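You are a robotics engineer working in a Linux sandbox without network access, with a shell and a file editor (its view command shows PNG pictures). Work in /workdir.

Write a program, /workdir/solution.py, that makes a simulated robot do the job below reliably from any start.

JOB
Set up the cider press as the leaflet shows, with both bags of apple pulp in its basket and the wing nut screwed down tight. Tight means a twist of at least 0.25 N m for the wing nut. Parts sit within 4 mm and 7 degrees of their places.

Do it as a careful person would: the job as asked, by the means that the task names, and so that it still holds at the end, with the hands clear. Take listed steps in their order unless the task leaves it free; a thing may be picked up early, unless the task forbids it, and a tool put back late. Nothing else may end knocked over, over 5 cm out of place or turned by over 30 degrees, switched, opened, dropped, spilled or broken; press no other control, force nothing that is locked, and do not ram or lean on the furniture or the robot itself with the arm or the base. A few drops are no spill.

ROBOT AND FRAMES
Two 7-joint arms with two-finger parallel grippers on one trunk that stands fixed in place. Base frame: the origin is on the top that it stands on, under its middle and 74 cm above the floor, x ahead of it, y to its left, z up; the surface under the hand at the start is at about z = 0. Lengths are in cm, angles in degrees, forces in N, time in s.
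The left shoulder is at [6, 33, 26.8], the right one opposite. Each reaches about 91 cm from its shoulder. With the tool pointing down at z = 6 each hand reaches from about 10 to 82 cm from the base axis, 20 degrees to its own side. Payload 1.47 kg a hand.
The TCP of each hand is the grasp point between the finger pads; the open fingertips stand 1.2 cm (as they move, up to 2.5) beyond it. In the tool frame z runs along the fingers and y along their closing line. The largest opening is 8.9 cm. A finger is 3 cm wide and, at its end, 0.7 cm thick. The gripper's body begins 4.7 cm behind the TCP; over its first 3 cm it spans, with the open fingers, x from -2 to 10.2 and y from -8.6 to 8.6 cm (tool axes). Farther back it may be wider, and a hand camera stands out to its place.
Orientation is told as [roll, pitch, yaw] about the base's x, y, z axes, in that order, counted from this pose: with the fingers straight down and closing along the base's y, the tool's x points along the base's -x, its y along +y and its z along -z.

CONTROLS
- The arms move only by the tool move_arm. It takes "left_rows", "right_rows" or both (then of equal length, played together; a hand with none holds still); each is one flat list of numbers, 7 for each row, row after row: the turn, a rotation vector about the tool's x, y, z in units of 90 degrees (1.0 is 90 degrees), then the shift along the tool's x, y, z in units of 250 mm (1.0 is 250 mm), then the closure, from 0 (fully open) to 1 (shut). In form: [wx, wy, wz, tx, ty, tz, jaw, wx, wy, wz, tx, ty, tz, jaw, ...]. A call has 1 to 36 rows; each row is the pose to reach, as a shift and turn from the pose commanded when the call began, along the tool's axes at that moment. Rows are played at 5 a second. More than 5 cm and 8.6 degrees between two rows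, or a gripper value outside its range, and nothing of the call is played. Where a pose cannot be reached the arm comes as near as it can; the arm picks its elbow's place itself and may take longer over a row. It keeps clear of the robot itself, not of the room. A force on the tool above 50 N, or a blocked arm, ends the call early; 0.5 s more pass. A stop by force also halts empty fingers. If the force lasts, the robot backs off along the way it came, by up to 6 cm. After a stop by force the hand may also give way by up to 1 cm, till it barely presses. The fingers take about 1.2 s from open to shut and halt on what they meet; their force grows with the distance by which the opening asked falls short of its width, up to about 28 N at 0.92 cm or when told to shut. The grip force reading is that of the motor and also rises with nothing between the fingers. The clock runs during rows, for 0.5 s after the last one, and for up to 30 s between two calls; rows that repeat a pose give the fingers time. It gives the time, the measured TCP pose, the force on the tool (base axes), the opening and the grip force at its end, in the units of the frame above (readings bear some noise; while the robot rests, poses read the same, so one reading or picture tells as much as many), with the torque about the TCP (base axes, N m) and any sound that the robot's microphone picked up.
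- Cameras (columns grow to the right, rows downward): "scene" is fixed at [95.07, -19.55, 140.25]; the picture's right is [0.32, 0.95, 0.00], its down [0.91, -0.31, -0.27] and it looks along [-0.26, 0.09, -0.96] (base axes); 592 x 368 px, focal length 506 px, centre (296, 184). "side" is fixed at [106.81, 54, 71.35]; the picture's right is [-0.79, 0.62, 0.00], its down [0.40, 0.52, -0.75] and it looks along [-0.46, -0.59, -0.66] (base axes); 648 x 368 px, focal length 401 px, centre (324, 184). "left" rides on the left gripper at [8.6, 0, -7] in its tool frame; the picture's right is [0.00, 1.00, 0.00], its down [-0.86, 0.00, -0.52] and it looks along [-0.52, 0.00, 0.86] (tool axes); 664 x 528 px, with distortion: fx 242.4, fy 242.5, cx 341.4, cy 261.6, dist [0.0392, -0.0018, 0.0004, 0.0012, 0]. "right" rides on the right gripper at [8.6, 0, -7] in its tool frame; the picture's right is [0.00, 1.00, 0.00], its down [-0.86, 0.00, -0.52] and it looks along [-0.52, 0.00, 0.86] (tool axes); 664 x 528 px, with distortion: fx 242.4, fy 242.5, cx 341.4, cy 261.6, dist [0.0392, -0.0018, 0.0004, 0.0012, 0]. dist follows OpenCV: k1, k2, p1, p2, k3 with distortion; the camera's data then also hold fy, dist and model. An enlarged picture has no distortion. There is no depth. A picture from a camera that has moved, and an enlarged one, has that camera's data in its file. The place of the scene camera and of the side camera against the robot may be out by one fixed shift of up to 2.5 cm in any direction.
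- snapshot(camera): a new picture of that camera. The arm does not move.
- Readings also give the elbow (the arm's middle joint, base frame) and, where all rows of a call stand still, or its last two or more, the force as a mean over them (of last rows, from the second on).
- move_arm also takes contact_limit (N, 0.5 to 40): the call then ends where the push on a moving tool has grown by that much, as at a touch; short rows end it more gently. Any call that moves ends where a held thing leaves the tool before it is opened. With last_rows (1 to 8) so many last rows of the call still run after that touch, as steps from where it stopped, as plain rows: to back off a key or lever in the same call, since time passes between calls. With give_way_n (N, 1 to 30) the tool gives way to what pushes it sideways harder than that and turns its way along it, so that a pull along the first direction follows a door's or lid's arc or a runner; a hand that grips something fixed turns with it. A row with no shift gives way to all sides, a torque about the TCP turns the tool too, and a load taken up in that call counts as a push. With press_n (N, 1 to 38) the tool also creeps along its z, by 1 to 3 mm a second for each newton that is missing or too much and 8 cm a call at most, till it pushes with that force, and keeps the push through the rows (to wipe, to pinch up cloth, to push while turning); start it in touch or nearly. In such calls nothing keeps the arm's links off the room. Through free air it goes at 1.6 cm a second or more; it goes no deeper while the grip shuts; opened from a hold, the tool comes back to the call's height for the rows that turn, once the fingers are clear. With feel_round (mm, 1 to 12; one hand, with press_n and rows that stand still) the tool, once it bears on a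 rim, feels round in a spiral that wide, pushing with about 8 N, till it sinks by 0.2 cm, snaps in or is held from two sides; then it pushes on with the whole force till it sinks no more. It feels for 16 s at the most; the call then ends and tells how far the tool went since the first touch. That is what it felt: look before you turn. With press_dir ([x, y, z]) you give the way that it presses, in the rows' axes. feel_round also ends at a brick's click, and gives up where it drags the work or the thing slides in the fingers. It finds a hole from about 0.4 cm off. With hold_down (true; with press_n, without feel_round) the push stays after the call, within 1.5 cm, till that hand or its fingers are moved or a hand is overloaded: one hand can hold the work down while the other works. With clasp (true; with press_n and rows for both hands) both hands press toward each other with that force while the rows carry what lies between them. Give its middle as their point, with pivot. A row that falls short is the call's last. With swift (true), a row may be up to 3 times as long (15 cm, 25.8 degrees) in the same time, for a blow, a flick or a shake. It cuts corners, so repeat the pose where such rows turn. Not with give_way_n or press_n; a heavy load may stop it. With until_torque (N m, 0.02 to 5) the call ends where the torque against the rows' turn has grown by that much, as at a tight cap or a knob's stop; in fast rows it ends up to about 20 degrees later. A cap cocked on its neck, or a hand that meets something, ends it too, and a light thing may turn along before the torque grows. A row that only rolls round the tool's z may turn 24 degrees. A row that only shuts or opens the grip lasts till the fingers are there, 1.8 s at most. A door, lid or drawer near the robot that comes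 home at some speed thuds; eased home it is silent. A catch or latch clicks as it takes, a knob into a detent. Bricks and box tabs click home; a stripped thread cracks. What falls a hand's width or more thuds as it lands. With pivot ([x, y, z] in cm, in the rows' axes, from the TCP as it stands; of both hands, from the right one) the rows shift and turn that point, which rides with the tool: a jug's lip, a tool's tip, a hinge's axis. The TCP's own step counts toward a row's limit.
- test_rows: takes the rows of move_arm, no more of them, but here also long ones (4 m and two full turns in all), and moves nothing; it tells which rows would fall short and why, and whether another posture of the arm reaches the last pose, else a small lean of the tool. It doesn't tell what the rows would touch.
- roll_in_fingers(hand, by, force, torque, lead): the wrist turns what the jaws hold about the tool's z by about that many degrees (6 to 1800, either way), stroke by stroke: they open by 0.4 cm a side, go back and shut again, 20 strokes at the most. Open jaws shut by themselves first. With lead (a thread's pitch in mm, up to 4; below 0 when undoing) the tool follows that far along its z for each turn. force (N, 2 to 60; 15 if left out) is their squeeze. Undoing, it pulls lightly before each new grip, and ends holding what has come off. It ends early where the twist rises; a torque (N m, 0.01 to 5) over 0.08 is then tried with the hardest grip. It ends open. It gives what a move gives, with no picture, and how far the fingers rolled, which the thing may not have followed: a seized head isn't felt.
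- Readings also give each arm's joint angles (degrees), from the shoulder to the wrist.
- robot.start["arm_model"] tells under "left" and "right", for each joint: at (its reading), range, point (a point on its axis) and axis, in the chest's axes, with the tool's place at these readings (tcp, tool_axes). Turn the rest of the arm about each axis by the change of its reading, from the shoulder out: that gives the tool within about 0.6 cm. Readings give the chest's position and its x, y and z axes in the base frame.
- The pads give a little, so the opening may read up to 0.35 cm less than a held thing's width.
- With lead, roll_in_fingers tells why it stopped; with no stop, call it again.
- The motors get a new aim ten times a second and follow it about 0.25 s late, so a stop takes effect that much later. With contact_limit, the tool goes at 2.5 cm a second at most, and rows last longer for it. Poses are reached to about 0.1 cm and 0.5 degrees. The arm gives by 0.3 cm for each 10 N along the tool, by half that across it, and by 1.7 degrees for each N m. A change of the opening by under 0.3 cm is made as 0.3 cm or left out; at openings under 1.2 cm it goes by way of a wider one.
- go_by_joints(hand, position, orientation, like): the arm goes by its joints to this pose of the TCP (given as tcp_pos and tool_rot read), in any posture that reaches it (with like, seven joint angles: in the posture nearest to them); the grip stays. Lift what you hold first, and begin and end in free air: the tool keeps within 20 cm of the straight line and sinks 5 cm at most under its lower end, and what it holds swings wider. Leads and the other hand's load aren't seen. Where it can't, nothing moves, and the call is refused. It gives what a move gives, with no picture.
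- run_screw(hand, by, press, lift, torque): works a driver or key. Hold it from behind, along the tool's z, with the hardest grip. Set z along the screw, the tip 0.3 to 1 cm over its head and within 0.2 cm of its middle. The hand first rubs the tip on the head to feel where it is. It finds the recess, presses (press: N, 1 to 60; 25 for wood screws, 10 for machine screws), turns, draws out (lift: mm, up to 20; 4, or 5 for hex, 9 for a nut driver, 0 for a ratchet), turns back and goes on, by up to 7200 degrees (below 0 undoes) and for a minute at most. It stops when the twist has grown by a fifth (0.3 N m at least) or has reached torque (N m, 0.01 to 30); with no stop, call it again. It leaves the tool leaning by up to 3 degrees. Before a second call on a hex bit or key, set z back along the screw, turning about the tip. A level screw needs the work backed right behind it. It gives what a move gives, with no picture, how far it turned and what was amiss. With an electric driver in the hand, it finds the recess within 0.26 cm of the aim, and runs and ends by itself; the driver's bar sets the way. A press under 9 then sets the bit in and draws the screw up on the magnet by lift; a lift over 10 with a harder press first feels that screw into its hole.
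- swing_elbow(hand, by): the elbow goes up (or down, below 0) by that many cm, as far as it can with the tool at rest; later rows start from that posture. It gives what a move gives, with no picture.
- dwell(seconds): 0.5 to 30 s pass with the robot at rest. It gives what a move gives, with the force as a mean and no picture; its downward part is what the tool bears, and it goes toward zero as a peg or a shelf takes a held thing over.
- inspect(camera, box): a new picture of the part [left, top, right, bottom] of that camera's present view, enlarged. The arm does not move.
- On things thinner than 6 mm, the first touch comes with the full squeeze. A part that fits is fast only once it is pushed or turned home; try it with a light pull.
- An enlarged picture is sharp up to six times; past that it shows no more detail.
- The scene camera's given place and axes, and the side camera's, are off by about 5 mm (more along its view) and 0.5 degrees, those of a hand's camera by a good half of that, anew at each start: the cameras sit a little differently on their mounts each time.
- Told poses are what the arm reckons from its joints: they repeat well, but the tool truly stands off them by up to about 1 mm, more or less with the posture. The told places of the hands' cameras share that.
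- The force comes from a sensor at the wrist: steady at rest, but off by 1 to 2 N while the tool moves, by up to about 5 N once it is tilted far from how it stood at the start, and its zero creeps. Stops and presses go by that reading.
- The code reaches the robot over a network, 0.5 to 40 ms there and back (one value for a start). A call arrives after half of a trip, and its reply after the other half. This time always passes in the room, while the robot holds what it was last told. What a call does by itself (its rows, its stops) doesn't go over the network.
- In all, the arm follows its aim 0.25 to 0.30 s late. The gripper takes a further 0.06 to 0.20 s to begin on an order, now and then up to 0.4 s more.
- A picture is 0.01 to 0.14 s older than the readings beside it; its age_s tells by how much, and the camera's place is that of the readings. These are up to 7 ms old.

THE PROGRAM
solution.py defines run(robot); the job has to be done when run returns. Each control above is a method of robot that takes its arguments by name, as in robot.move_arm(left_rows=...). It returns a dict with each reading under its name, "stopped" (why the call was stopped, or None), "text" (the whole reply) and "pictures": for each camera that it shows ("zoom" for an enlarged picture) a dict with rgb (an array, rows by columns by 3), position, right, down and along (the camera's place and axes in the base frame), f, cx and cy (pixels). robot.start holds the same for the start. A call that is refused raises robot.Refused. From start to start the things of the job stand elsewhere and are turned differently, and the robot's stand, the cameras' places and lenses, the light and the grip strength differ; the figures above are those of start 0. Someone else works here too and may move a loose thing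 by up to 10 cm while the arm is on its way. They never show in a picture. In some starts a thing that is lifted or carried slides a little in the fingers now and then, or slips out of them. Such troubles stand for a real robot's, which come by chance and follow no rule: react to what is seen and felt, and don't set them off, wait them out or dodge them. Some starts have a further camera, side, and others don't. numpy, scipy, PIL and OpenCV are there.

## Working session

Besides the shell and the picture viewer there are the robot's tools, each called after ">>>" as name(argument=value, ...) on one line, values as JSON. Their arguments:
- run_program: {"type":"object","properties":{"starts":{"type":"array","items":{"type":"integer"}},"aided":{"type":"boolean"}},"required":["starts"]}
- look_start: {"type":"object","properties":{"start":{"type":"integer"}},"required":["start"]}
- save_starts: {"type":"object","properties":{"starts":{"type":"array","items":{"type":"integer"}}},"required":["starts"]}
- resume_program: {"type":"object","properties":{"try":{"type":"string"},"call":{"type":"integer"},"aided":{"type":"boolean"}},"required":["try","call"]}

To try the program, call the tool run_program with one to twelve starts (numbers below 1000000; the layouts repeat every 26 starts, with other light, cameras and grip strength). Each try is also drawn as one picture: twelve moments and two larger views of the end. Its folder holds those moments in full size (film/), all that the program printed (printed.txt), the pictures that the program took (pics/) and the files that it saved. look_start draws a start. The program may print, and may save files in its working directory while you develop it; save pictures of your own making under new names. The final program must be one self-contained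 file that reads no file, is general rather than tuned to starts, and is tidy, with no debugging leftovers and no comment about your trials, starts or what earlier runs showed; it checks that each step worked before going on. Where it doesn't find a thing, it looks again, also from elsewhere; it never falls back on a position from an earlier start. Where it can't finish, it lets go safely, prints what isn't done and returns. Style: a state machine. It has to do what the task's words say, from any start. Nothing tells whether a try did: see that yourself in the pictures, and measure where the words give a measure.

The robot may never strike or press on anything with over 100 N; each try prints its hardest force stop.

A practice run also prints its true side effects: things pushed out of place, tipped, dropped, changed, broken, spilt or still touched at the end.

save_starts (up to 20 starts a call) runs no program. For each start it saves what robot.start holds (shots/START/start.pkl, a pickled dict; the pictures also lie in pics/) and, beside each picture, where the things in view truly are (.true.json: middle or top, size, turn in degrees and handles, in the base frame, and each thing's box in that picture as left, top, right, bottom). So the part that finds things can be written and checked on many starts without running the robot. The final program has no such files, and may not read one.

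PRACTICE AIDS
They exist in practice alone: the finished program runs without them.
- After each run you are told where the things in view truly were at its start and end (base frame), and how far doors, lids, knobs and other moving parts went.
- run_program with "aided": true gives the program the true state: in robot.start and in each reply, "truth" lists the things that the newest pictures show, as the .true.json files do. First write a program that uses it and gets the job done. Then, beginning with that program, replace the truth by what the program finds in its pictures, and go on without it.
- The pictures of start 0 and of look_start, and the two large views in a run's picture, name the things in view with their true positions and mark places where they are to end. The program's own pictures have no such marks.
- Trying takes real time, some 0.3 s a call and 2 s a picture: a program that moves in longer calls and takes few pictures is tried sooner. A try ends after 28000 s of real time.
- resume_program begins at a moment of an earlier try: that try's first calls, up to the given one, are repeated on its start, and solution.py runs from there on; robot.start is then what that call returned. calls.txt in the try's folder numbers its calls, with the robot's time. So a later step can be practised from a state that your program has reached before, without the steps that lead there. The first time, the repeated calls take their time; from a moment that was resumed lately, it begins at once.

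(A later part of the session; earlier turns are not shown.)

```bash
cd /workdir && cat dev/p2.py | head -290
```

```text
# ---------------------------------------------------------------- shapes

def unit(vectors):
    return vectors / (np.linalg.norm(vectors, axis=-1, keepdims=True) + 1e-12)


def arc(radius, first=0.0, last=360.0, steps=None, x=0.0, y=0.0):
    steps = steps or max(3, math.ceil(abs(last - first) / min(12, 20 / radius)))
    angles = np.radians(np.linspace(first, last, steps + 1))
    return np.c_[x + radius * np.cos(angles), y + radius * np.sin(angles)]


def oblong(length, width, x=0.0, y=0.0, turn=0.0):
    corners = np.array([[1, 1, 0], [-1, 1, 0], [-1, -1, 0], [1, -1, 0], [1, 1, 0]]) * [length / 2, width / 2, 0]
    return moved(frame(yaw=turn), corners + [x, y, 0])[:, :2]


def half_ring(inner, outer, chord, rounding=0.01):
    """Outline of the part of a ring that lies beyond x = chord, with rounded corners."""
    a, b = (math.degrees(math.acos((chord + rounding) / radius)) for radius in (outer - rounding, inner + rounding))
    half = np.concatenate([arc(outer, 0, a, 20)[:-1], arc(rounding, a, 180, 4, *arc(outer - rounding, a, a)[0]),
                           arc(rounding, 180, 180 + b, 3, *arc(inner + rounding, b, b)[0])[:-1], arc(inner, b, 0, 6)])
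    return np.r_[half, half[-2::-1] * [1, -1]]


def level(outline, z):
    return np.c_[outline, np.full(len(outline), z)]


def slab(low, high):
    """Corners of a body between two rectangles, each given as x0, x1, y0, y1, z."""
    return np.array([[[[x, y, r[4]] for y in r[2:4]] for x in r[:2]] for r in (low, high)], float)


def leanings(angles, sides):
    """Turns about level axes, by each of the angles toward so many sides."""
    return [nudge([0, 0, 0, *axis, 0]) for angle in angles for axis in arc(angle, steps=sides)[:-1 if angle else 1]]


def planes_of(bodies):
    """The bounding planes of convex bodies, filled up to the same count for each."""
    planes = [np.unique(ConvexHull(body.reshape(-1, 3)).equations.round(4), axis=0) for body in bodies]
    return np.array([np.resize(each, (max(map(len, planes)), 4)) for each in planes], np.float32)


def inside(planes, points, margin):
    """Whether any of the points lies within `margin` of one of the convex bodies."""
    return bool(((planes[..., :3] @ points.T + planes[..., 3:]).max(1) < margin).any())


class Shape:
    """A rigid thing: convex bodies that take up room, edges that a camera can see, and patches of known colour."""

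    def __init__(self):
        self.bodies, self.patches = [], []
        self.symmetry = 1                   # how many turns about the upright leave it the same
        self.search_step = 0.5
        self.edges = np.zeros((0, 5, 3))    # middle, direction, the normals of its two faces, length

    @cached_property
    def planes(self):
        return planes_of(self.bodies)

    @cached_property
    def yaws(self):
        """The turns in which it is sought."""
        return np.arange(0, 360 / self.symmetry, 10) if self.symmetry < ANY_TURN else [0]

    @cached_property
    def corners(self):
        return np.concatenate(self.bodies)

    def resting(self, attitude):
        """Its pose when it is turned to an attitude and lies on the origin."""
        corners = moved(attitude, self.corners)
        return frame(*-(corners.min(0) + corners.max(0))[:2] / 2, -corners[:, 2].min()) @ attitude

    def laid(self, pose):
        """The same shape, brought to a pose."""
        shape = Shape()
        shape.bodies, shape.search_step = [moved(pose, body) for body in self.bodies], self.search_step
        shape.patches = [(colour, moved(pose, point[None])[0]) for colour, point in self.patches]
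        shape.edges = np.concatenate([moved(pose, self.edges[:, :1]), self.edges[:, 1:4] @ pose[:3, :3].T, self.edges[:, 4:]], 1)
        return shape

    def lines(self, starts, ends, one_face, other_face):
        lengths = np.linalg.norm(ends - starts, axis=-1).ravel()
        counts = np.ceil(lengths / 0.4 + 1e-6).astype(int)
        starts, ends, one_face, other_face = (np.repeat(np.broadcast_to(a, starts.shape).reshape(-1, 3), counts, 0)
                                              for a in (starts, ends, one_face, other_face))
        shares = np.concatenate([(np.arange(count) + 0.5) / count for count in counts])[:, None]
        sizes = np.repeat(lengths / counts, counts)[:, None] * np.ones(3)
        self.edges = np.r_[self.edges, np.stack([starts + shares * (ends - starts), unit(ends - starts), one_face, other_face, sizes], 1)]

    def surface(self, rings):
        """The edges of a surface through closed outlines, the outside lying to the right of their run from the first to the last."""
        grid = np.array(rings, float)
        up, round_ = np.diff(grid, axis=0), np.diff(grid, axis=1)
        normals = unit(np.cross(round_[:-1] + round_[1:], up[:, :-1] + up[:, 1:]))
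        cap = np.broadcast_to([0, 0, 1.0], normals[:1].shape)
        self.lines(grid[:, :-1], grid[:, 1:], np.r_[-cap, normals], np.r_[normals, cap])
        self.lines(grid[:-1, :-1], grid[1:, :-1], np.roll(normals, 1, axis=1), normals)

    def turned(self, profile, x=0.0, y=0.0):
        """A surface of revolution through (radius, z) pairs, from its foot up."""
        steps = len(arc(max(radius for radius, _ in profile))) - 1
        self.surface([level(arc(radius, steps=steps, x=x, y=y), z) for radius, z in profile])

    def mark(self, outline, z):
        """A line on a level face."""
        self.lines(level(outline[:-1], z), level(outline[1:], z), [0, 0, 1.0], [0, 0, -1.0])

    def body(self, outline, low, high):
        self.bodies.append(np.r_[level(outline, low), level(outline, high)])

    def box(self, outline, low, high):
        self.body(outline[:-1], low, high)
        self.surface([level(outline, low), level(outline, high)])

    def drum(self, radius, low, high, x=0.0, y=0.0):
        self.body(arc(radius, steps=14, x=x, y=y)[:-1], low, high)
        self.turned([(radius, low), (radius, high)], x, y)

    def wall(self, inner, outer, low, high, first=0, last=360, pieces=16):
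        cuts = np.linspace(first, last, pieces + 1)
        for a, b in zip(cuts, cuts[1:]):
            self.body(np.r_[arc(outer, a, b, 2), arc(inner / math.cos(math.radians(b - a) / 2), a, b, 1)], low, high)

    def rod(self, start, end, radius, ball=0.0):
        """A round bar with a ball at its end."""
        start, end = np.array(start, float), np.array(end, float)
        length, pose = np.linalg.norm(end - start), frame(*start)
        pose[:3, :3] = Rotation.align_vectors([end - start], [[0, 0, 1]])[0].as_matrix()
        profile = [(radius, 0), (radius, length)] if not ball else [(radius, 0)] + [
            (r, length + z) for r, z in arc(ball, -math.degrees(math.acos(radius / ball)), 85, 9)]
        self.surface([moved(pose, level(arc(r, steps=20), z)) for r, z in profile])
        self.bodies.append(moved(pose, np.r_[level(arc(radius, steps=6), 0), level(arc(radius, steps=6), length)]))
        if ball:
            self.bodies.append(end + np.concatenate([level(arc(r, steps=6), z) for r, z in arc(ball, -60, 60, 2)]))

    def paint(self, colour, outline, z):
        self.patches += [(colour, point) for point in level(np.array(outline, float), z)]


def build_shapes():
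    shapes = defaultdict(Shape)

    pan, rim, spout, spindle = shapes["pan"], shapes["pan rim"], shapes["pan spout"], shapes["spindle"]
    for shape in (pan, rim):
        shape.turned([(8.6, 4.0), (9.1, 5.9), (8.68, 5.9), (8.22, 4.5)])
        shape.body(arc(8.6, steps=16), 4.0, 4.5)
        shape.wall(8.6, 9.0, 4.5, 5.9)
        shape.paint("red", arc(8.0, steps=12), 4.5)
        shape.paint("red", arc(8.85, steps=12), 5.9)
    for shape in (pan, rim, spindle):
        shape.turned([(0.7, 4.5), (0.7, 22.1), (0.6, SPINDLE_TOP)])
        shape.body(arc(0.7, steps=12), 4.5, 22.2)
    spindle.paint("grey", arc(0.35, steps=4), SPINDLE_TOP)
    for shape in (pan, spout):
        for k in range(6):
            shape.surface([level(oblong(length, 1.0, 7.72 - length / 2, turn=30 + 60 * k), z) for length, z in ((0.54, 4.5), (0.36, 5.2))])
        shape.mark(arc(0.38, 60, 300, 8, x=7.88), 4.5)
        shape.rod((8.6, 0, 4.3), (10.2, 0, 3.8), 0.45, 0.5)
    spout.paint("black", [(7.85, 0)], 4.5)
    spout.paint("brass", [(10, 0)], 4.3)

    drain = shapes["drain plate"]
    drain.turned([(5.85, 0), (5.7, 0.6)])
    drain.body(arc(5.7, steps=16), 0, 0.6)
    drain.drum(1.3, 0.6, 2.4)
    drain.mark(arc(0.77), 2.32)
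    drain.paint("grey", np.r_[arc(3.7, steps=6), arc(4.65, steps=10)], 0.6)

    basket = shapes["basket half"]
    for k in range(-4, 5):
        basket.box(oblong(0.76, 1.7, 6.35, turn=20 * k), 0, 10)
    for z in (1.15, 2.25, 7.9, 9.1):
        basket.mark(arc(6.87, -84, 84), z)
    for side in (1, -1):
        basket.drum(0.75, 7.1, 9.05, 1.15, 7.98 * side)
        basket.mark(arc(0.45, x=1.15, y=7.98 * side), 9.05)
    basket.paint("oak", arc(6.35, -80, 80, 8), 10)
    basket.paint("black", [(1.15, 8), (1.15, -8)], 9.0)

    staple = shapes["staple"]
    staple.box(oblong(3.5, 0.75), 2.5, 4.15)
    for side in (1, -1):
        staple.drum(0.25, 0, 2.5, 1.15 * side)
    staple.paint("brass", [(-1, 0), (0, 0), (1, 0)], 3.8)
    shapes["staple holder"].box(oblong(4.4, 1.8), -0.2, 2.38)

    bag = shapes["bag"]
    bag.surface([level(half_ring(1.6 + inset, 5.6 - inset, 0.32 + inset, 0.6 - inset), z)
                 for inset, z in ((0.35, 0.1), (0.05, 0.33), (0, 0.55), (0, 6.5), (0.1, 6.76), (0.35, 6.9))])
    bag.wall(1.7, 5.55, 0, 6.8, -78, 78, 5)
    for radius, z, span in ((3.61, 7.07, 66), (3.79, 7.07, 66), (5.65, 4.55, 78), (5.65, 2.35, 78)):
        bag.mark(arc(radius, -span, span), z)
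    bag.paint("burlap", np.r_[arc(2.7, -60, 60, 3), arc(4.6, -70, 70, 5)], 7)

    moon = shapes["half-moon plate"]
    moon.surface([level(half_ring(1.0, 5.75, 0.15), z) for z in (0, 1.2)])
    moon.wall(1.0, 5.75, 0, 1.2, -82, 82, 5)
    moon.box(oblong(1.5, 7.2, 3.0), 1.2, 2.8)
    moon.paint("beech", [(3, y) for y in (-2.8, -1.4, 0, 1.4, 2.8)], 2.8)
    moon.paint("beech", [(1.1, 4.4), (1.1, 2.4), (1.1, -2.4), (1.1, -4.4), (4.8, 0)], 1.2)

    shapes["block"].box(oblong(9.2, 2.6), 0, 2.6)
    shapes["block"].paint("walnut", [(x, 0) for x in (-3.6, -1.8, 0, 1.8, 3.6)], 2.6)

    thrust = shapes["thrust plate"]
    thrust.drum(4.0, 0, 0.5)
    thrust.drum(1.5, 0.9, 2.0)
    thrust.mark(arc(0.8), 1.94)
    thrust.paint("black", arc(2.9, steps=10), 0.5)

    washer = shapes["washer"]
    washer.drum(1.7, 0, 0.4)
    washer.mark(arc(0.84), 0.4)
    washer.paint("brass", arc(1.3, steps=8), 0.4)
    shapes["washer holder"].box(oblong(4.9, 2.15), -0.8, 0)

    nut = shapes["wing nut"]
    nut.drum(1.6, 0, 3.2)
    nut.mark(arc(0.85), 3.2)
    for side in (1, -1):
        nut.rod((1.6 * side, 0, 1.15), (4.6 * side, 0, 1.45), 0.42, 0.8)
    nut.paint("crimson", arc(1.25, steps=6), 3.2)
    nut.paint("crimson", [(4.65, 0), (-4.65, 0)], 1.6)

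    leaflet = shapes["leaflet"]
    ridge = np.array([(9.65, 0.2), (-5.3, 26.4), (-9.65, 0.2)])
    cuts = np.r_[-9.65, np.linspace(-5.3, 9.65, 7)]
    for span in zip(cuts, cuts[1:]):
        leaflet.bodies.append(np.array([(x, y, z) for x in span for y in (-21, 21) for z in (0, np.interp(x, *ridge[::-1].T))]))
    board = np.array([(x, y, z) for (x, z), y in zip(ridge[[0, 0, 1, 1, 0]], (-21, 21, 21, -21, -21))])
    leaflet.lines(board[:-1], board[1:], [0, 0, 1.0], [0, 0, -1.0])
    leaflet.patches = [("paper", board[0] + up * (board[3] - board[0]) + [0.1, y, 0]) for up in np.linspace(0.03, 0.97, 5) for y in np.linspace(1, 41, 7)]
    leaflet.search_step, leaflet.yaws = 1.0, np.arange(-80, 81, 10)

    for name in ("staple", "washer"):
        part, holder, both = shapes[name], shapes[name + " holder"], shapes[name + " with holder"]
        both.bodies, both.patches, both.edges = part.bodies + holder.bodies, part.patches, np.r_[part.edges, holder.edges]
        part.symmetry = holder.symmetry = both.symmetry = 2
        part.search_step = both.search_step = 0.35
    shapes["block"].symmetry = nut.symmetry = 2
    rim.symmetry = spindle.symmetry = drain.symmetry = thrust.symmetry = washer.symmetry = ANY_TURN
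    return dict(shapes)


SHAPES = build_shapes()


@dataclass(eq=False)
class Thing:
    name: str
    pose: np.ndarray
    holder: "Thing" = None
    plan: "Plan" = None     # how it was put on the press

    @property
    def shape(self):
        return SHAPES[self.name]

    def bodies(self):
        return [moved(self.pose, body) for body in self.shape.bodies]

    def corners(self):
        return moved(self.pose, self.shape.corners)

    def fallen(self):
        return lean_of(self.pose) > FALLEN

    def middle(self):
        return (self.corners().min(0) + self.corners().max(0)) / 2
```

```bash
cd /workdir && cp solution.py dev_044/final_solution.py && md5sum solution.py
```

```text
15de5ab5d3b73ec750cfb86a219e5347  solution.py
```

>>> run_program(starts=[19,20,21,22,23,24,25,200,301,402], aided=false)

```text
start 19: the program ran to its end; ended at 986 s after 551 calls; force stops 0; side effects: none; picture: runs/045_start19/film.png
truly, at the start (base frame, cm): press pan middle [48.1, 18.2, 11.1], turned 44.0 degrees; drain plate middle [30.1, 10.1, 1.6], turned 44.0 degrees; basket half middle [18.1, -0.1, 5.4], turned 44.0 degrees; lock staple middle [30.2, -18.0, 2.7], turned 44.0 degrees; apple pulp bag middle [57.7, 37.1, 3.9], turned 45.0 degrees; half-moon plate middle [68.6, 48.8, 1.8], turned 45.0 degrees; press block middle [39.1, -3.5, 1.7], turned 44.0 degrees; basket half middle [25.4, -7.6, 5.4], turned 44.0 degrees; lock staple middle [35.2, -13.1, 2.7], turned 44.0 degrees; apple pulp bag middle [64.4, 30.4, 3.9], turned 45.0 degrees; half-moon plate middle [78.8, 42.5, 1.8], turned 48.0 degrees; press block middle [43.4, 0.7, 1.7], turned 44.0 degrees; thrust plate middle [70.9, 21.7, 1.4], turned 45.0 degrees; brass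 washer middle [77.3, 28.1, 1.4], turned 45.0 degrees; wing nut middle [84.1, 35.4, 2.0], turned 45.0 degrees; press leaflet middle [34.2, 46.2, 13.3], turned 33.0 degrees
truly, at the end (base frame, cm): press pan middle [48.1, 18.2, 11.1], turned 44.0 degrees; drain plate middle [47.7, 18.4, 5.7], turned 70.0 degrees; basket half middle [45.1, 21.1, 9.5], turned 45.0 degrees; lock staple middle [53.3, 24.3, 13.4], turned 46.0 degrees; apple pulp bag middle [45.7, 20.7, 8.6], turned 43.0 degrees; half-moon plate middle [49.8, 16.3, 13.5], turned -136.0 degrees; press block middle [49.5, 20.2, 16.2], turned 44.0 degrees; basket half middle [50.2, 16.1, 9.5], turned -135.0 degrees; lock staple middle [42.0, 13.0, 13.4], turned 46.0 degrees; apple pulp bag middle [49.7, 16.3, 8.6], turned -136.0 degrees; half-moon plate middle [45.6, 20.4, 13.5], turned 44.0 degrees; press block middle [46.1, 17.0, 16.2], turned 44.0 degrees; thrust plate middle [47.8, 18.6, 18.5], turned 29.0 degrees; brass washer middle [47.7, 18.5, 19.7], turned 44.0 degrees; wing nut middle [47.7, 18.6, 21.5], turned -50.0 degrees; press leaflet middle [34.2, 46.2, 13.3], turned 33.0 degrees
The press is set up and the wing nut is tight.

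start 20: the program ran to its end; ended at 1104 s after 601 calls; force stops 0; side effects: none; picture: runs/045_start20/film.png
truly, at the start (base frame, cm): press pan middle [47.1, 8.1, 11.1], turned 90.0 degrees; drain plate middle [47.3, -10.6, 1.6], turned 88.0 degrees; basket half middle [45.6, -26.2, 5.4], turned 88.0 degrees; lock staple middle [66.7, -30.9, 2.7], turned 88.0 degrees; apple pulp bag middle [34.4, 32.0, 3.5], turned -90.0 degrees; half-moon plate middle [46.0, 44.6, 1.8], turned 87.0 degrees; press block middle [63.2, -14.3, 1.7], turned 88.0 degrees; basket half middle [56.1, -26.7, 5.4], turned 88.0 degrees; lock staple middle [67.0, -23.9, 2.7], turned 88.0 degrees; apple pulp bag middle [54.1, 27.0, 3.9], turned 90.0 degrees; half-moon plate middle [53.1, 43.0, 1.8], turned 90.0 degrees; press block middle [63.4, -8.3, 1.7], turned 88.0 degrees; thrust plate middle [64.8, 25.5, 1.4], turned 90.0 degrees; brass washer middle [64.8, 34.5, 1.4], turned 90.0 degrees; wing nut middle [64.5, 44.5, 2.0], turned 90.0 degrees; yellow t-shirt middle [39.0, -55.2, 2.2], its own corners (two of the hem, then the upper outer ends) [[36.6, -50.2, 0.3], [39.6, -55.6, 0.2], [32.8, -58.4, 0.1], [50.5, -50.8, 0.2]], the middle of its top edge [42.5, -59.7, 0.2], 22% lying open
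truly, at the end (base frame, cm): press pan middle [47.1, 8.1, 11.1], turned 90.0 degrees; drain plate middle [46.5, 8.2, 5.7], turned 60.0 degrees; basket half middle [42.9, 8.0, 9.5], turned 90.0 degrees; lock staple middle [46.5, 16.0, 13.4], turned 90.0 degrees; apple pulp bag middle [49.5, 8.1, 8.6], turned -93.0 degrees; half-moon plate middle [43.6, 8.1, 13.5], turned 90.0 degrees; press block middle [46.7, 5.7, 16.2], turned 90.0 degrees; basket half middle [50.0, 8.1, 9.5], turned -89.0 degrees; lock staple middle [46.5, 0.0, 13.4], turned 90.0 degrees; apple pulp bag middle [43.6, 8.1, 8.6], turned 89.0 degrees; half-moon plate middle [49.5, 8.1, 13.5], turned -89.0 degrees; press block middle [46.6, 10.5, 16.2], turned 90.0 degrees; thrust plate middle [46.6, 8.1, 18.5], turned 90.0 degrees; brass washer middle [46.5, 8.0, 19.7], turned 91.0 degrees; wing nut middle [46.6, 8.1, 21.5], turned 3.0 degrees
Setback in 'approach': the basket half is not where it was.
Setback in 'grasp': the right arm was stopped: stopped in row 4 (right hand): the held thing left the tool; the commanded pose is now the measured one.
The press is set up and the wing nut is tight.

start 21: the program ran to its end; ended at 987 s after 528 calls; force stops 0; side effects: none; picture: runs/045_start21/film.png
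truly, at the start (base frame, cm): press pan middle [53.8, 7.9, 11.1], turned 89.0 degrees; drain plate middle [43.5, -11.3, 1.6], turned 93.0 degrees; basket half middle [43.2, -27.0, 5.4], turned 93.0 degrees; lock staple middle [64.6, -29.9, 2.7], turned 93.0 degrees; apple pulp bag middle [34.3, 27.7, 3.5], turned 95.0 degrees; half-moon plate middle [44.1, 35.6, 1.8], turned -72.0 degrees; press block middle [59.6, -13.6, 1.7], turned 93.0 degrees; basket half middle [53.7, -26.5, 5.4], turned 93.0 degrees; lock staple middle [64.3, -22.9, 2.7], turned 93.0 degrees; apple pulp bag middle [54.1, 27.0, 3.9], turned 90.0 degrees; half-moon plate middle [53.1, 43.0, 1.8], turned 90.0 degrees; press block middle [59.4, -7.6, 1.7], turned 93.0 degrees; thrust plate middle [64.8, 25.5, 1.4], turned 90.0 degrees; brass washer middle [64.8, 34.5, 1.4], turned 90.0 degrees; wing nut middle [64.5, 44.5, 2.0], turned 90.0 degrees; press leaflet middle [17.3, 3.7, 13.3], turned 87.0 degrees
truly, at the end (base frame, cm): press pan middle [53.8, 7.9, 11.1], turned 89.0 degrees; drain plate middle [53.3, 7.9, 5.7], turned 104.0 degrees; basket half middle [49.7, 8.0, 9.5], turned 88.0 degrees; lock staple middle [53.0, -0.1, 13.4], turned 88.0 degrees; apple pulp bag middle [50.3, 8.0, 8.6], turned 90.0 degrees; half-moon plate middle [56.3, 8.0, 13.5], turned -91.0 degrees; press block middle [53.3, 5.6, 16.2], turned 88.0 degrees; basket half middle [56.8, 7.7, 9.5], turned -91.0 degrees; lock staple middle [53.4, 15.8, 13.4], turned 89.0 degrees; apple pulp bag middle [56.2, 7.9, 8.6], turned -93.0 degrees; half-moon plate middle [50.3, 8.0, 13.5], turned 90.0 degrees; press block middle [53.4, 10.3, 16.2], turned -91.0 degrees; thrust plate middle [53.4, 7.9, 18.5], turned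 90.0 degrees; brass washer middle [53.3, 7.9, 19.7], turned 88.0 degrees; wing nut middle [53.3, 7.9, 21.5], turned -5.0 degrees
Setback in 'grasp': the left arm was stopped: stopped in row 4 (left hand): the held thing left the tool; the commanded pose is now the measured one.
The press is set up and the wing nut is tight.

start 22: the program ran to its end; ended at 1024 s after 547 calls; force stops 0; side effects: none; picture: runs/045_start22/film.png
truly, at the start (base frame, cm): press pan middle [49.0, 2.2, 11.1], turned 88.0 degrees; drain plate middle [44.6, -19.5, 1.6], turned 87.0 degrees; basket half middle [42.9, -35.1, 5.4], turned 87.0 degrees; lock staple middle [63.9, -39.9, 2.7], turned 87.0 degrees; apple pulp bag middle [43.9, 19.2, 3.9], turned 143.0 degrees; half-moon plate middle [44.1, 38.0, 1.8], turned 90.0 degrees; press block middle [60.5, -23.2, 1.7], turned 87.0 degrees; basket half middle [53.4, -35.6, 5.4], turned 87.0 degrees; lock staple middle [64.2, -32.9, 2.7], turned 87.0 degrees; apple pulp bag middle [54.1, 22.0, 3.9], turned 90.0 degrees; half-moon plate middle [55.0, 41.2, 1.8], turned -24.0 degrees; press block middle [60.8, -17.3, 1.7], turned 87.0 degrees; thrust plate middle [64.8, 20.5, 1.4], turned 90.0 degrees; brass washer middle [64.8, 29.5, 1.4], turned 90.0 degrees; wing nut middle [64.5, 39.5, 2.0], turned 90.0 degrees; yellow t-shirt middle [39.0, -60.2, 2.2], its own corners (two of the hem, then the upper outer ends) [[36.6, -55.2, 0.3], [39.6, -60.6, 0.2], [32.8, -63.4, 0.1], [50.5, -55.8, 0.2]], the middle of its top edge [42.5, -64.7, 0.2], 22% lying open
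truly, at the end (base frame, cm): press pan middle [49.0, 2.2, 11.1], turned 89.0 degrees; drain plate middle [48.5, 2.3, 5.7], turned 93.0 degrees; basket half middle [45.0, 2.3, 9.5], turned 88.0 degrees; lock staple middle [48.3, -5.8, 13.4], turned 88.0 degrees; apple pulp bag middle [51.6, 2.1, 8.6], turned -91.0 degrees; half-moon plate middle [45.7, 2.3, 13.5], turned 89.0 degrees; press block middle [48.6, 4.6, 16.2], turned 88.0 degrees; basket half middle [52.0, 2.0, 9.5], turned -92.0 degrees; lock staple middle [48.8, 10.1, 13.4], turned 88.0 degrees; apple pulp bag middle [45.4, 2.5, 8.6], turned 89.0 degrees; half-moon plate middle [51.5, 2.2, 13.5], turned -91.0 degrees; press block middle [48.5, -0.2, 16.2], turned 88.0 degrees; thrust plate middle [48.7, 2.2, 18.5], turned 89.0 degrees; brass washer middle [48.6, 2.1, 19.7], turned 89.0 degrees; wing nut middle [48.6, 2.2, 21.5], turned -2.0 degrees
Setback in 'grasp': the left arm was stopped: stopped in row 4 (left hand): the held thing left the tool; the commanded pose is now the measured one.
The press is set up and the wing nut is tight.

start 23: the program ran to its end; ended at 943 s after 528 calls; force stops 0; side effects: none; picture: runs/045_start23/film.png
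truly, at the start (base frame, cm): press pan middle [48.0, -3.6, 11.1], turned 89.0 degrees; drain plate middle [45.3, -24.2, 1.6], turned 88.0 degrees; basket half middle [44.6, -43.1, 5.4], turned -100.0 degrees; lock staple middle [64.9, -44.3, 2.7], turned 88.0 degrees; apple pulp bag middle [44.6, 17.0, 3.9], turned 90.0 degrees; half-moon plate middle [43.1, 31.4, 1.8], turned 85.0 degrees; press block middle [61.2, -27.7, 1.7], turned 88.0 degrees; basket half middle [54.3, -40.2, 5.4], turned 88.0 degrees; lock staple middle [65.1, -37.3, 2.7], turned 88.0 degrees; apple pulp bag middle [54.1, 17.0, 3.9], turned 90.0 degrees; half-moon plate middle [53.1, 36.3, 1.8], turned 83.0 degrees; press block middle [61.4, -21.7, 1.7], turned 88.0 degrees; thrust plate middle [64.8, 15.5, 1.4], turned 90.0 degrees; brass washer middle [64.8, 24.5, 1.4], turned 90.0 degrees; wing nut middle [64.5, 34.5, 2.0], turned 90.0 degrees; press leaflet middle [20.7, 2.9, 13.3], turned 84.0 degrees
truly, at the end (base frame, cm): press pan middle [48.0, -3.6, 11.1], turned 89.0 degrees; drain plate middle [47.6, -3.4, 5.7], turned 95.0 degrees; basket half middle [50.9, -3.7, 9.5], turned -92.0 degrees; lock staple middle [47.3, -11.6, 13.4], turned 90.0 degrees; apple pulp bag middle [50.5, -3.5, 8.6], turned -90.0 degrees; half-moon plate middle [44.7, -3.5, 13.5], turned 89.0 degrees; press block middle [47.6, -1.2, 16.2], turned 88.0 degrees; basket half middle [44.0, -3.5, 9.5], turned 88.0 degrees; lock staple middle [47.8, 4.4, 13.4], turned 89.0 degrees; apple pulp bag middle [44.6, -3.6, 8.6], turned 87.0 degrees; half-moon plate middle [50.6, -3.7, 13.5], turned -92.0 degrees; press block middle [47.5, -5.9, 16.2], turned 88.0 degrees; thrust plate middle [47.6, -3.6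, 18.5], turned 89.0 degrees; brass washer middle [47.6, -3.6, 19.7], turned 88.0 degrees; wing nut middle [47.6, -3.6, 21.5], turned -6.0 degrees
The press is set up and the wing nut is tight.

start 24: the program ran to its end; ended at 304 s after 190 calls; force stops 0; side effects: none; picture: runs/045_start24/film.png
truly, at the start (base frame, cm): press pan middle [52.3, -1.0, 11.1], turned 140.0 degrees; drain plate middle [59.7, -19.9, 1.6], turned 135.0 degrees; basket half middle [70.1, -31.7, 5.4], turned 135.0 degrees; lock staple middle [87.8, -19.4, 2.7], turned 135.0 degrees; apple pulp bag middle [33.6, 8.2, 3.9], turned 135.0 degrees; half-moon plate middle [22.0, 19.1, 1.8], turned 135.0 degrees; press block middle [73.2, -10.7, 1.7], turned 135.0 degrees; basket half middle [77.5, -24.3, 5.4], turned 135.0 degrees; lock staple middle [82.9, -14.4, 2.7], turned 135.0 degrees; apple pulp bag middle [40.3, 14.9, 3.9], turned 135.0 degrees; half-moon plate middle [29.1, 27.2, 1.8], turned 81.0 degrees; press block middle [68.9, -6.4, 1.7], turned 135.0 degrees; thrust plate middle [49.0, 21.4, 1.4], turned 135.0 degrees; brass washer middle [42.6, 27.8, 1.4], turned 135.0 degrees; wing nut middle [35.4, 34.6, 2.0], turned 135.0 degrees; pulp tray middle [35.0, 21.6, 0.6], turned 135.0 degrees
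truly, at the end (base frame, cm): press pan middle [52.3, -1.0, 11.1], turned 140.0 degrees; drain plate middle [52.0, -1.3, 5.7], turned 140.0 degrees; basket half middle [54.2, 1.3, 9.5], turned -40.0 degrees; lock staple middle [87.8, -19.4, 2.7], turned 135.0 degrees; apple pulp bag middle [33.6, 8.2, 3.9], turned 135.0 degrees; half-moon plate middle [22.0, 19.1, 1.8], turned 135.0 degrees; press block middle [73.2, -10.7, 1.7], turned 135.0 degrees; basket half middle [49.7, -4.1, 9.5], turned 140.0 degrees; lock staple middle [45.8, 3.7, 13.4], turned 140.0 degrees; apple pulp bag middle [40.3, 14.9, 3.9], turned 135.0 degrees; half-moon plate middle [29.1, 27.2, 1.8], turned 81.0 degrees; press block middle [68.9, -6.4, 1.7], turned 135.0 degrees; thrust plate middle [49.0, 21.4, 1.4], turned 135.0 degrees; brass washer middle [42.6, 27.8, 1.4], turned 135.0 degrees; wing nut middle [35.4, 34.6, 2.0], turned 135.0 degrees
There is no staple that can be taken to its place.
Not done: 1 x staple not in place; 2 x bag not in place; 2 x half-moon plate not in place; 2 x block not in place; 1 x thrust plate not in place; 1 x washer not in place; 1 x wing nut not in place; wing nut not tight.

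start 25: the program ran to its end; ended at 947 s after 500 calls; force stops 0; side effects: none; picture: runs/045_start25/film.png
truly, at the start (base frame, cm): press pan middle [55.7, -2.6, 11.1], turned 85.0 degrees; drain plate middle [40.7, -25.8, 1.6], turned 89.0 degrees; basket half middle [39.5, -41.5, 5.4], turned 89.0 degrees; lock staple middle [60.6, -45.6, 2.7], turned 89.0 degrees; apple pulp bag middle [32.2, 25.8, 3.5], turned -61.0 degrees; half-moon plate middle [44.1, 33.0, 1.8], turned 90.0 degrees; press block middle [56.6, -29.0, 1.7], turned 89.0 degrees; basket half middle [50.0, -41.7, 5.4], turned 89.0 degrees; lock staple middle [60.7, -38.6, 2.7], turned 89.0 degrees; apple pulp bag middle [54.1, 17.0, 3.9], turned 90.0 degrees; half-moon plate middle [55.2, 35.1, 1.8], turned -34.0 degrees; press block middle [56.7, -23.0, 1.7], turned 89.0 degrees; thrust plate middle [64.8, 15.5, 1.4], turned 90.0 degrees; brass washer middle [64.8, 24.5, 1.4], turned 90.0 degrees; wing nut middle [64.5, 34.5, 2.0], turned 90.0 degrees; press leaflet middle [18.0, -4.9, 13.3], turned 93.0 degrees
truly, at the end (base frame, cm): press pan middle [55.7, -2.6, 11.1], turned 85.0 degrees; drain plate middle [55.3, -2.7, 5.7], turned 153.0 degrees; basket half middle [51.7, -2.2, 9.5], turned 85.0 degrees; lock staple middle [54.6, -10.5, 13.4], turned 86.0 degrees; apple pulp bag middle [58.2, -2.9, 8.6], turned -96.0 degrees; half-moon plate middle [52.3, -2.4, 13.5], turned 86.0 degrees; press block middle [55.5, -0.2, 16.2], turned 85.0 degrees; basket half middle [58.8, -2.8, 9.5], turned -95.0 degrees; lock staple middle [55.9, 5.5, 13.4], turned 87.0 degrees; apple pulp bag middle [52.4, -2.3, 8.6], turned 86.0 degrees; half-moon plate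 middle [58.3, -2.8, 13.5], turned -94.0 degrees; press block middle [55.1, -4.9, 16.2], turned 85.0 degrees; thrust plate middle [55.4, -2.6, 18.5], turned 85.0 degrees; brass washer middle [55.3, -2.6, 19.7], turned 86.0 degrees; wing nut middle [55.2, -2.5, 21.5], turned -7.0 degrees
The press is set up and the wing nut is tight.

start 200: the program ran to its end; ended at 1111 s after 602 calls; force stops 0; side effects: none; picture: runs/045_start200/film.png
truly, at the start (base frame, cm): press pan middle [54.3, 7.0, 11.1], turned 86.0 degrees; drain plate middle [45.5, -15.0, 1.6], turned 92.0 degrees; basket half middle [40.2, -32.7, 5.3], turned -179.0 degrees; lock staple middle [66.3, -33.8, 2.7], turned 92.0 degrees; apple pulp bag middle [35.0, 31.4, 3.5], turned 83.0 degrees; half-moon plate middle [44.1, 43.0, 1.8], turned 90.0 degrees; press block middle [61.6, -17.5, 1.7], turned 92.0 degrees; basket half middle [55.5, -30.4, 5.4], turned 92.0 degrees; lock staple middle [66.1, -26.8, 2.7], turned 92.0 degrees; apple pulp bag middle [54.1, 27.0, 3.9], turned 90.0 degrees; half-moon plate middle [54.9, 45.0, 1.8], turned -156.0 degrees; press block middle [61.4, -11.5, 1.7], turned 92.0 degrees; thrust plate middle [64.8, 25.5, 1.4], turned 90.0 degrees; brass washer middle [64.8, 34.5, 1.4], turned 90.0 degrees; wing nut middle [64.5, 44.5, 2.0], turned 90.0 degrees; basket tray middle [54.7, -24.2, 1.5], turned 92.0 degrees
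truly, at the end (base frame, cm): press pan middle [54.3, 7.0, 11.1], turned 86.0 degrees; drain plate middle [53.9, 7.0, 5.7], turned 81.0 degrees; basket half middle [57.4, 6.8, 9.5], turned -93.0 degrees; lock staple middle [53.5, -0.9, 13.4], turned 88.0 degrees; apple pulp bag middle [50.9, 7.2, 8.6], turned 87.0 degrees; half-moon plate middle [50.8, 7.1, 13.5], turned 87.0 degrees; press block middle [53.9, 9.4, 16.2], turned 86.0 degrees; basket half middle [50.4, 7.2, 9.5], turned 87.0 degrees; lock staple middle [54.3, 14.9, 13.4], turned 87.0 degrees; apple pulp bag middle [56.6, 6.9, 8.6], turned -92.0 degrees; half-moon plate middle [56.7, 6.8, 13.5], turned -94.0 degrees; press block middle [53.7, 4.6, 16.2], turned 85.0 degrees; thrust plate middle [53.8, 6.9, 18.5], turned 86.0 degrees; brass washer middle [53.8, 7.0, 19.7], turned 86.0 degrees; wing nut middle [53.8, 7.0, 21.5], turned -5.0 degrees
The press is set up and the wing nut is tight.

start 301: the program ran to its end; ended at 1194 s after 646 calls; force stops 0; side effects: none; picture: runs/045_start301/film.png
truly, at the start (base frame, cm): press pan middle [52.5, -3.0, 11.1], turned 90.0 degrees; drain plate middle [41.3, -26.1, 1.6], turned 97.0 degrees; basket half middle [42.2, -41.8, 5.4], turned 97.0 degrees; lock staple middle [63.7, -43.0, 2.7], turned 97.0 degrees; apple pulp bag middle [35.6, 23.7, 3.5], turned 84.0 degrees; half-moon plate middle [44.1, 33.0, 1.8], turned 90.0 degrees; press block middle [57.6, -27.1, 1.7], turned 97.0 degrees; basket half middle [52.7, -40.5, 5.4], turned 97.0 degrees; lock staple middle [62.9, -36.1, 2.7], turned 97.0 degrees; apple pulp bag middle [51.3, 16.1, 3.9], turned 140.0 degrees; half-moon plate middle [53.1, 33.0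, 1.8], turned 90.0 degrees; press block middle [56.8, -21.2, 1.7], turned 97.0 degrees; thrust plate middle [64.8, 15.5, 1.4], turned 90.0 degrees; brass washer middle [64.8, 24.5, 1.4], turned 90.0 degrees; wing nut middle [64.5, 34.5, 2.0], turned 90.0 degrees; press leaflet middle [19.4, -2.8, 13.3], turned 93.0 degrees
truly, at the end (base frame, cm): press pan middle [52.5, -3.0, 11.1], turned 90.0 degrees; drain plate middle [52.0, -2.9, 5.7], turned 129.0 degrees; basket half middle [48.6, -3.0, 9.5], turned 90.0 degrees; lock staple middle [52.1, -11.0, 13.4], turned 91.0 degrees; apple pulp bag middle [48.9, -3.0, 8.6], turned 89.0 degrees; half-moon plate middle [49.1, -3.0, 13.5], turned 90.0 degrees; press block middle [52.0, -0.6, 16.2], turned 90.0 degrees; basket half middle [55.6, -3.0, 9.5], turned -90.0 degrees; lock staple middle [52.0, 5.0, 13.4], turned 90.0 degrees; apple pulp bag middle [54.7, -3.0, 8.6], turned -90.0 degrees; half-moon plate middle [55.0, -3.1, 13.5], turned -90.0 degrees; press block middle [52.0, -5.4, 16.2], turned 90.0 degrees; thrust plate middle [52.0, -3.1, 18.5], turned 90.0 degrees; brass washer middle [52.0, -3.0, 19.7], turned 87.0 degrees; wing nut middle [52.0, -3.0, 21.5], turned -2.0 degrees
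Setback in 'grasp': the fingers met something above the bag.
Setback in 'carry': the left arm was stopped: stopped in row 6 (left hand): the held thing left the tool; the commanded pose is now the measured one.
Setback in 'grasp': the left arm was stopped: stopped in row 4 (left hand): the held thing left the tool; the commanded pose is now the measured one.
The press is set up and the wing nut is tight.

start 402: the program ran to its end; ended at 985 s after 550 calls; force stops 0; side effects: none; picture: runs/045_start402/film.png
truly, at the start (base frame, cm): press pan middle [48.6, 7.9, 11.1], turned 87.0 degrees; drain plate middle [42.2, -14.9, 1.6], turned 98.0 degrees; basket half middle [43.3, -30.6, 5.4], turned 98.0 degrees; lock staple middle [64.8, -31.6, 2.7], turned 98.0 degrees; apple pulp bag middle [44.6, 27.0, 3.9], turned 90.0 degrees; half-moon plate middle [43.1, 44.5, 1.8], turned 48.0 degrees; press block middle [58.5, -15.8, 1.7], turned 98.0 degrees; basket half middle [53.7, -29.2, 5.4], turned 98.0 degrees; lock staple middle [63.9, -24.6, 2.7], turned 98.0 degrees; apple pulp bag middle [54.1, 27.0, 3.9], turned 90.0 degrees; half-moon plate middle [57.2, 43.8, 1.8], turned -88.0 degrees; press block middle [57.7, -9.8, 1.7], turned 98.0 degrees; thrust plate middle [64.8, 25.5, 1.4], turned 90.0 degrees; brass washer middle [64.8, 34.5, 1.4], turned 90.0 degrees; wing nut middle [64.5, 44.5, 2.0], turned 90.0 degrees; press leaflet middle [17.3, -4.1, 13.3], turned 87.0 degrees
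truly, at the end (base frame, cm): press pan middle [48.6, 7.9, 11.1], turned 87.0 degrees; drain plate middle [48.1, 7.8, 5.7], turned 127.0 degrees; basket half middle [44.6, 8.1, 9.5], turned 87.0 degrees; lock staple middle [47.6, 0.0, 13.4], turned 87.0 degrees; apple pulp bag middle [45.0, 8.0, 8.6], turned 88.0 degrees; half-moon plate middle [45.1, 8.1, 13.5], turned 87.0 degrees; press block middle [48.3, 10.3, 16.2], turned 87.0 degrees; basket half middle [51.6, 7.7, 9.5], turned -93.0 degrees; lock staple middle [48.6, 15.9, 13.4], turned 87.0 degrees; apple pulp bag middle [51.0, 7.8, 8.6], turned -93.0 degrees; half-moon plate middle [51.2, 7.7, 13.5], turned -93.0 degrees; press block middle [48.0, 5.6, 16.2], turned 87.0 degrees; thrust plate middle [48.1, 7.9, 18.5], turned 88.0 degrees; brass washer middle [48.1, 7.9, 19.7], turned 102.0 degrees; wing nut middle [48.1, 7.9, 21.5], turned -8.0 degrees
Setback in 'grasp': the fingers met something above the basket half.
The press is set up and the wing nut is tight.
```

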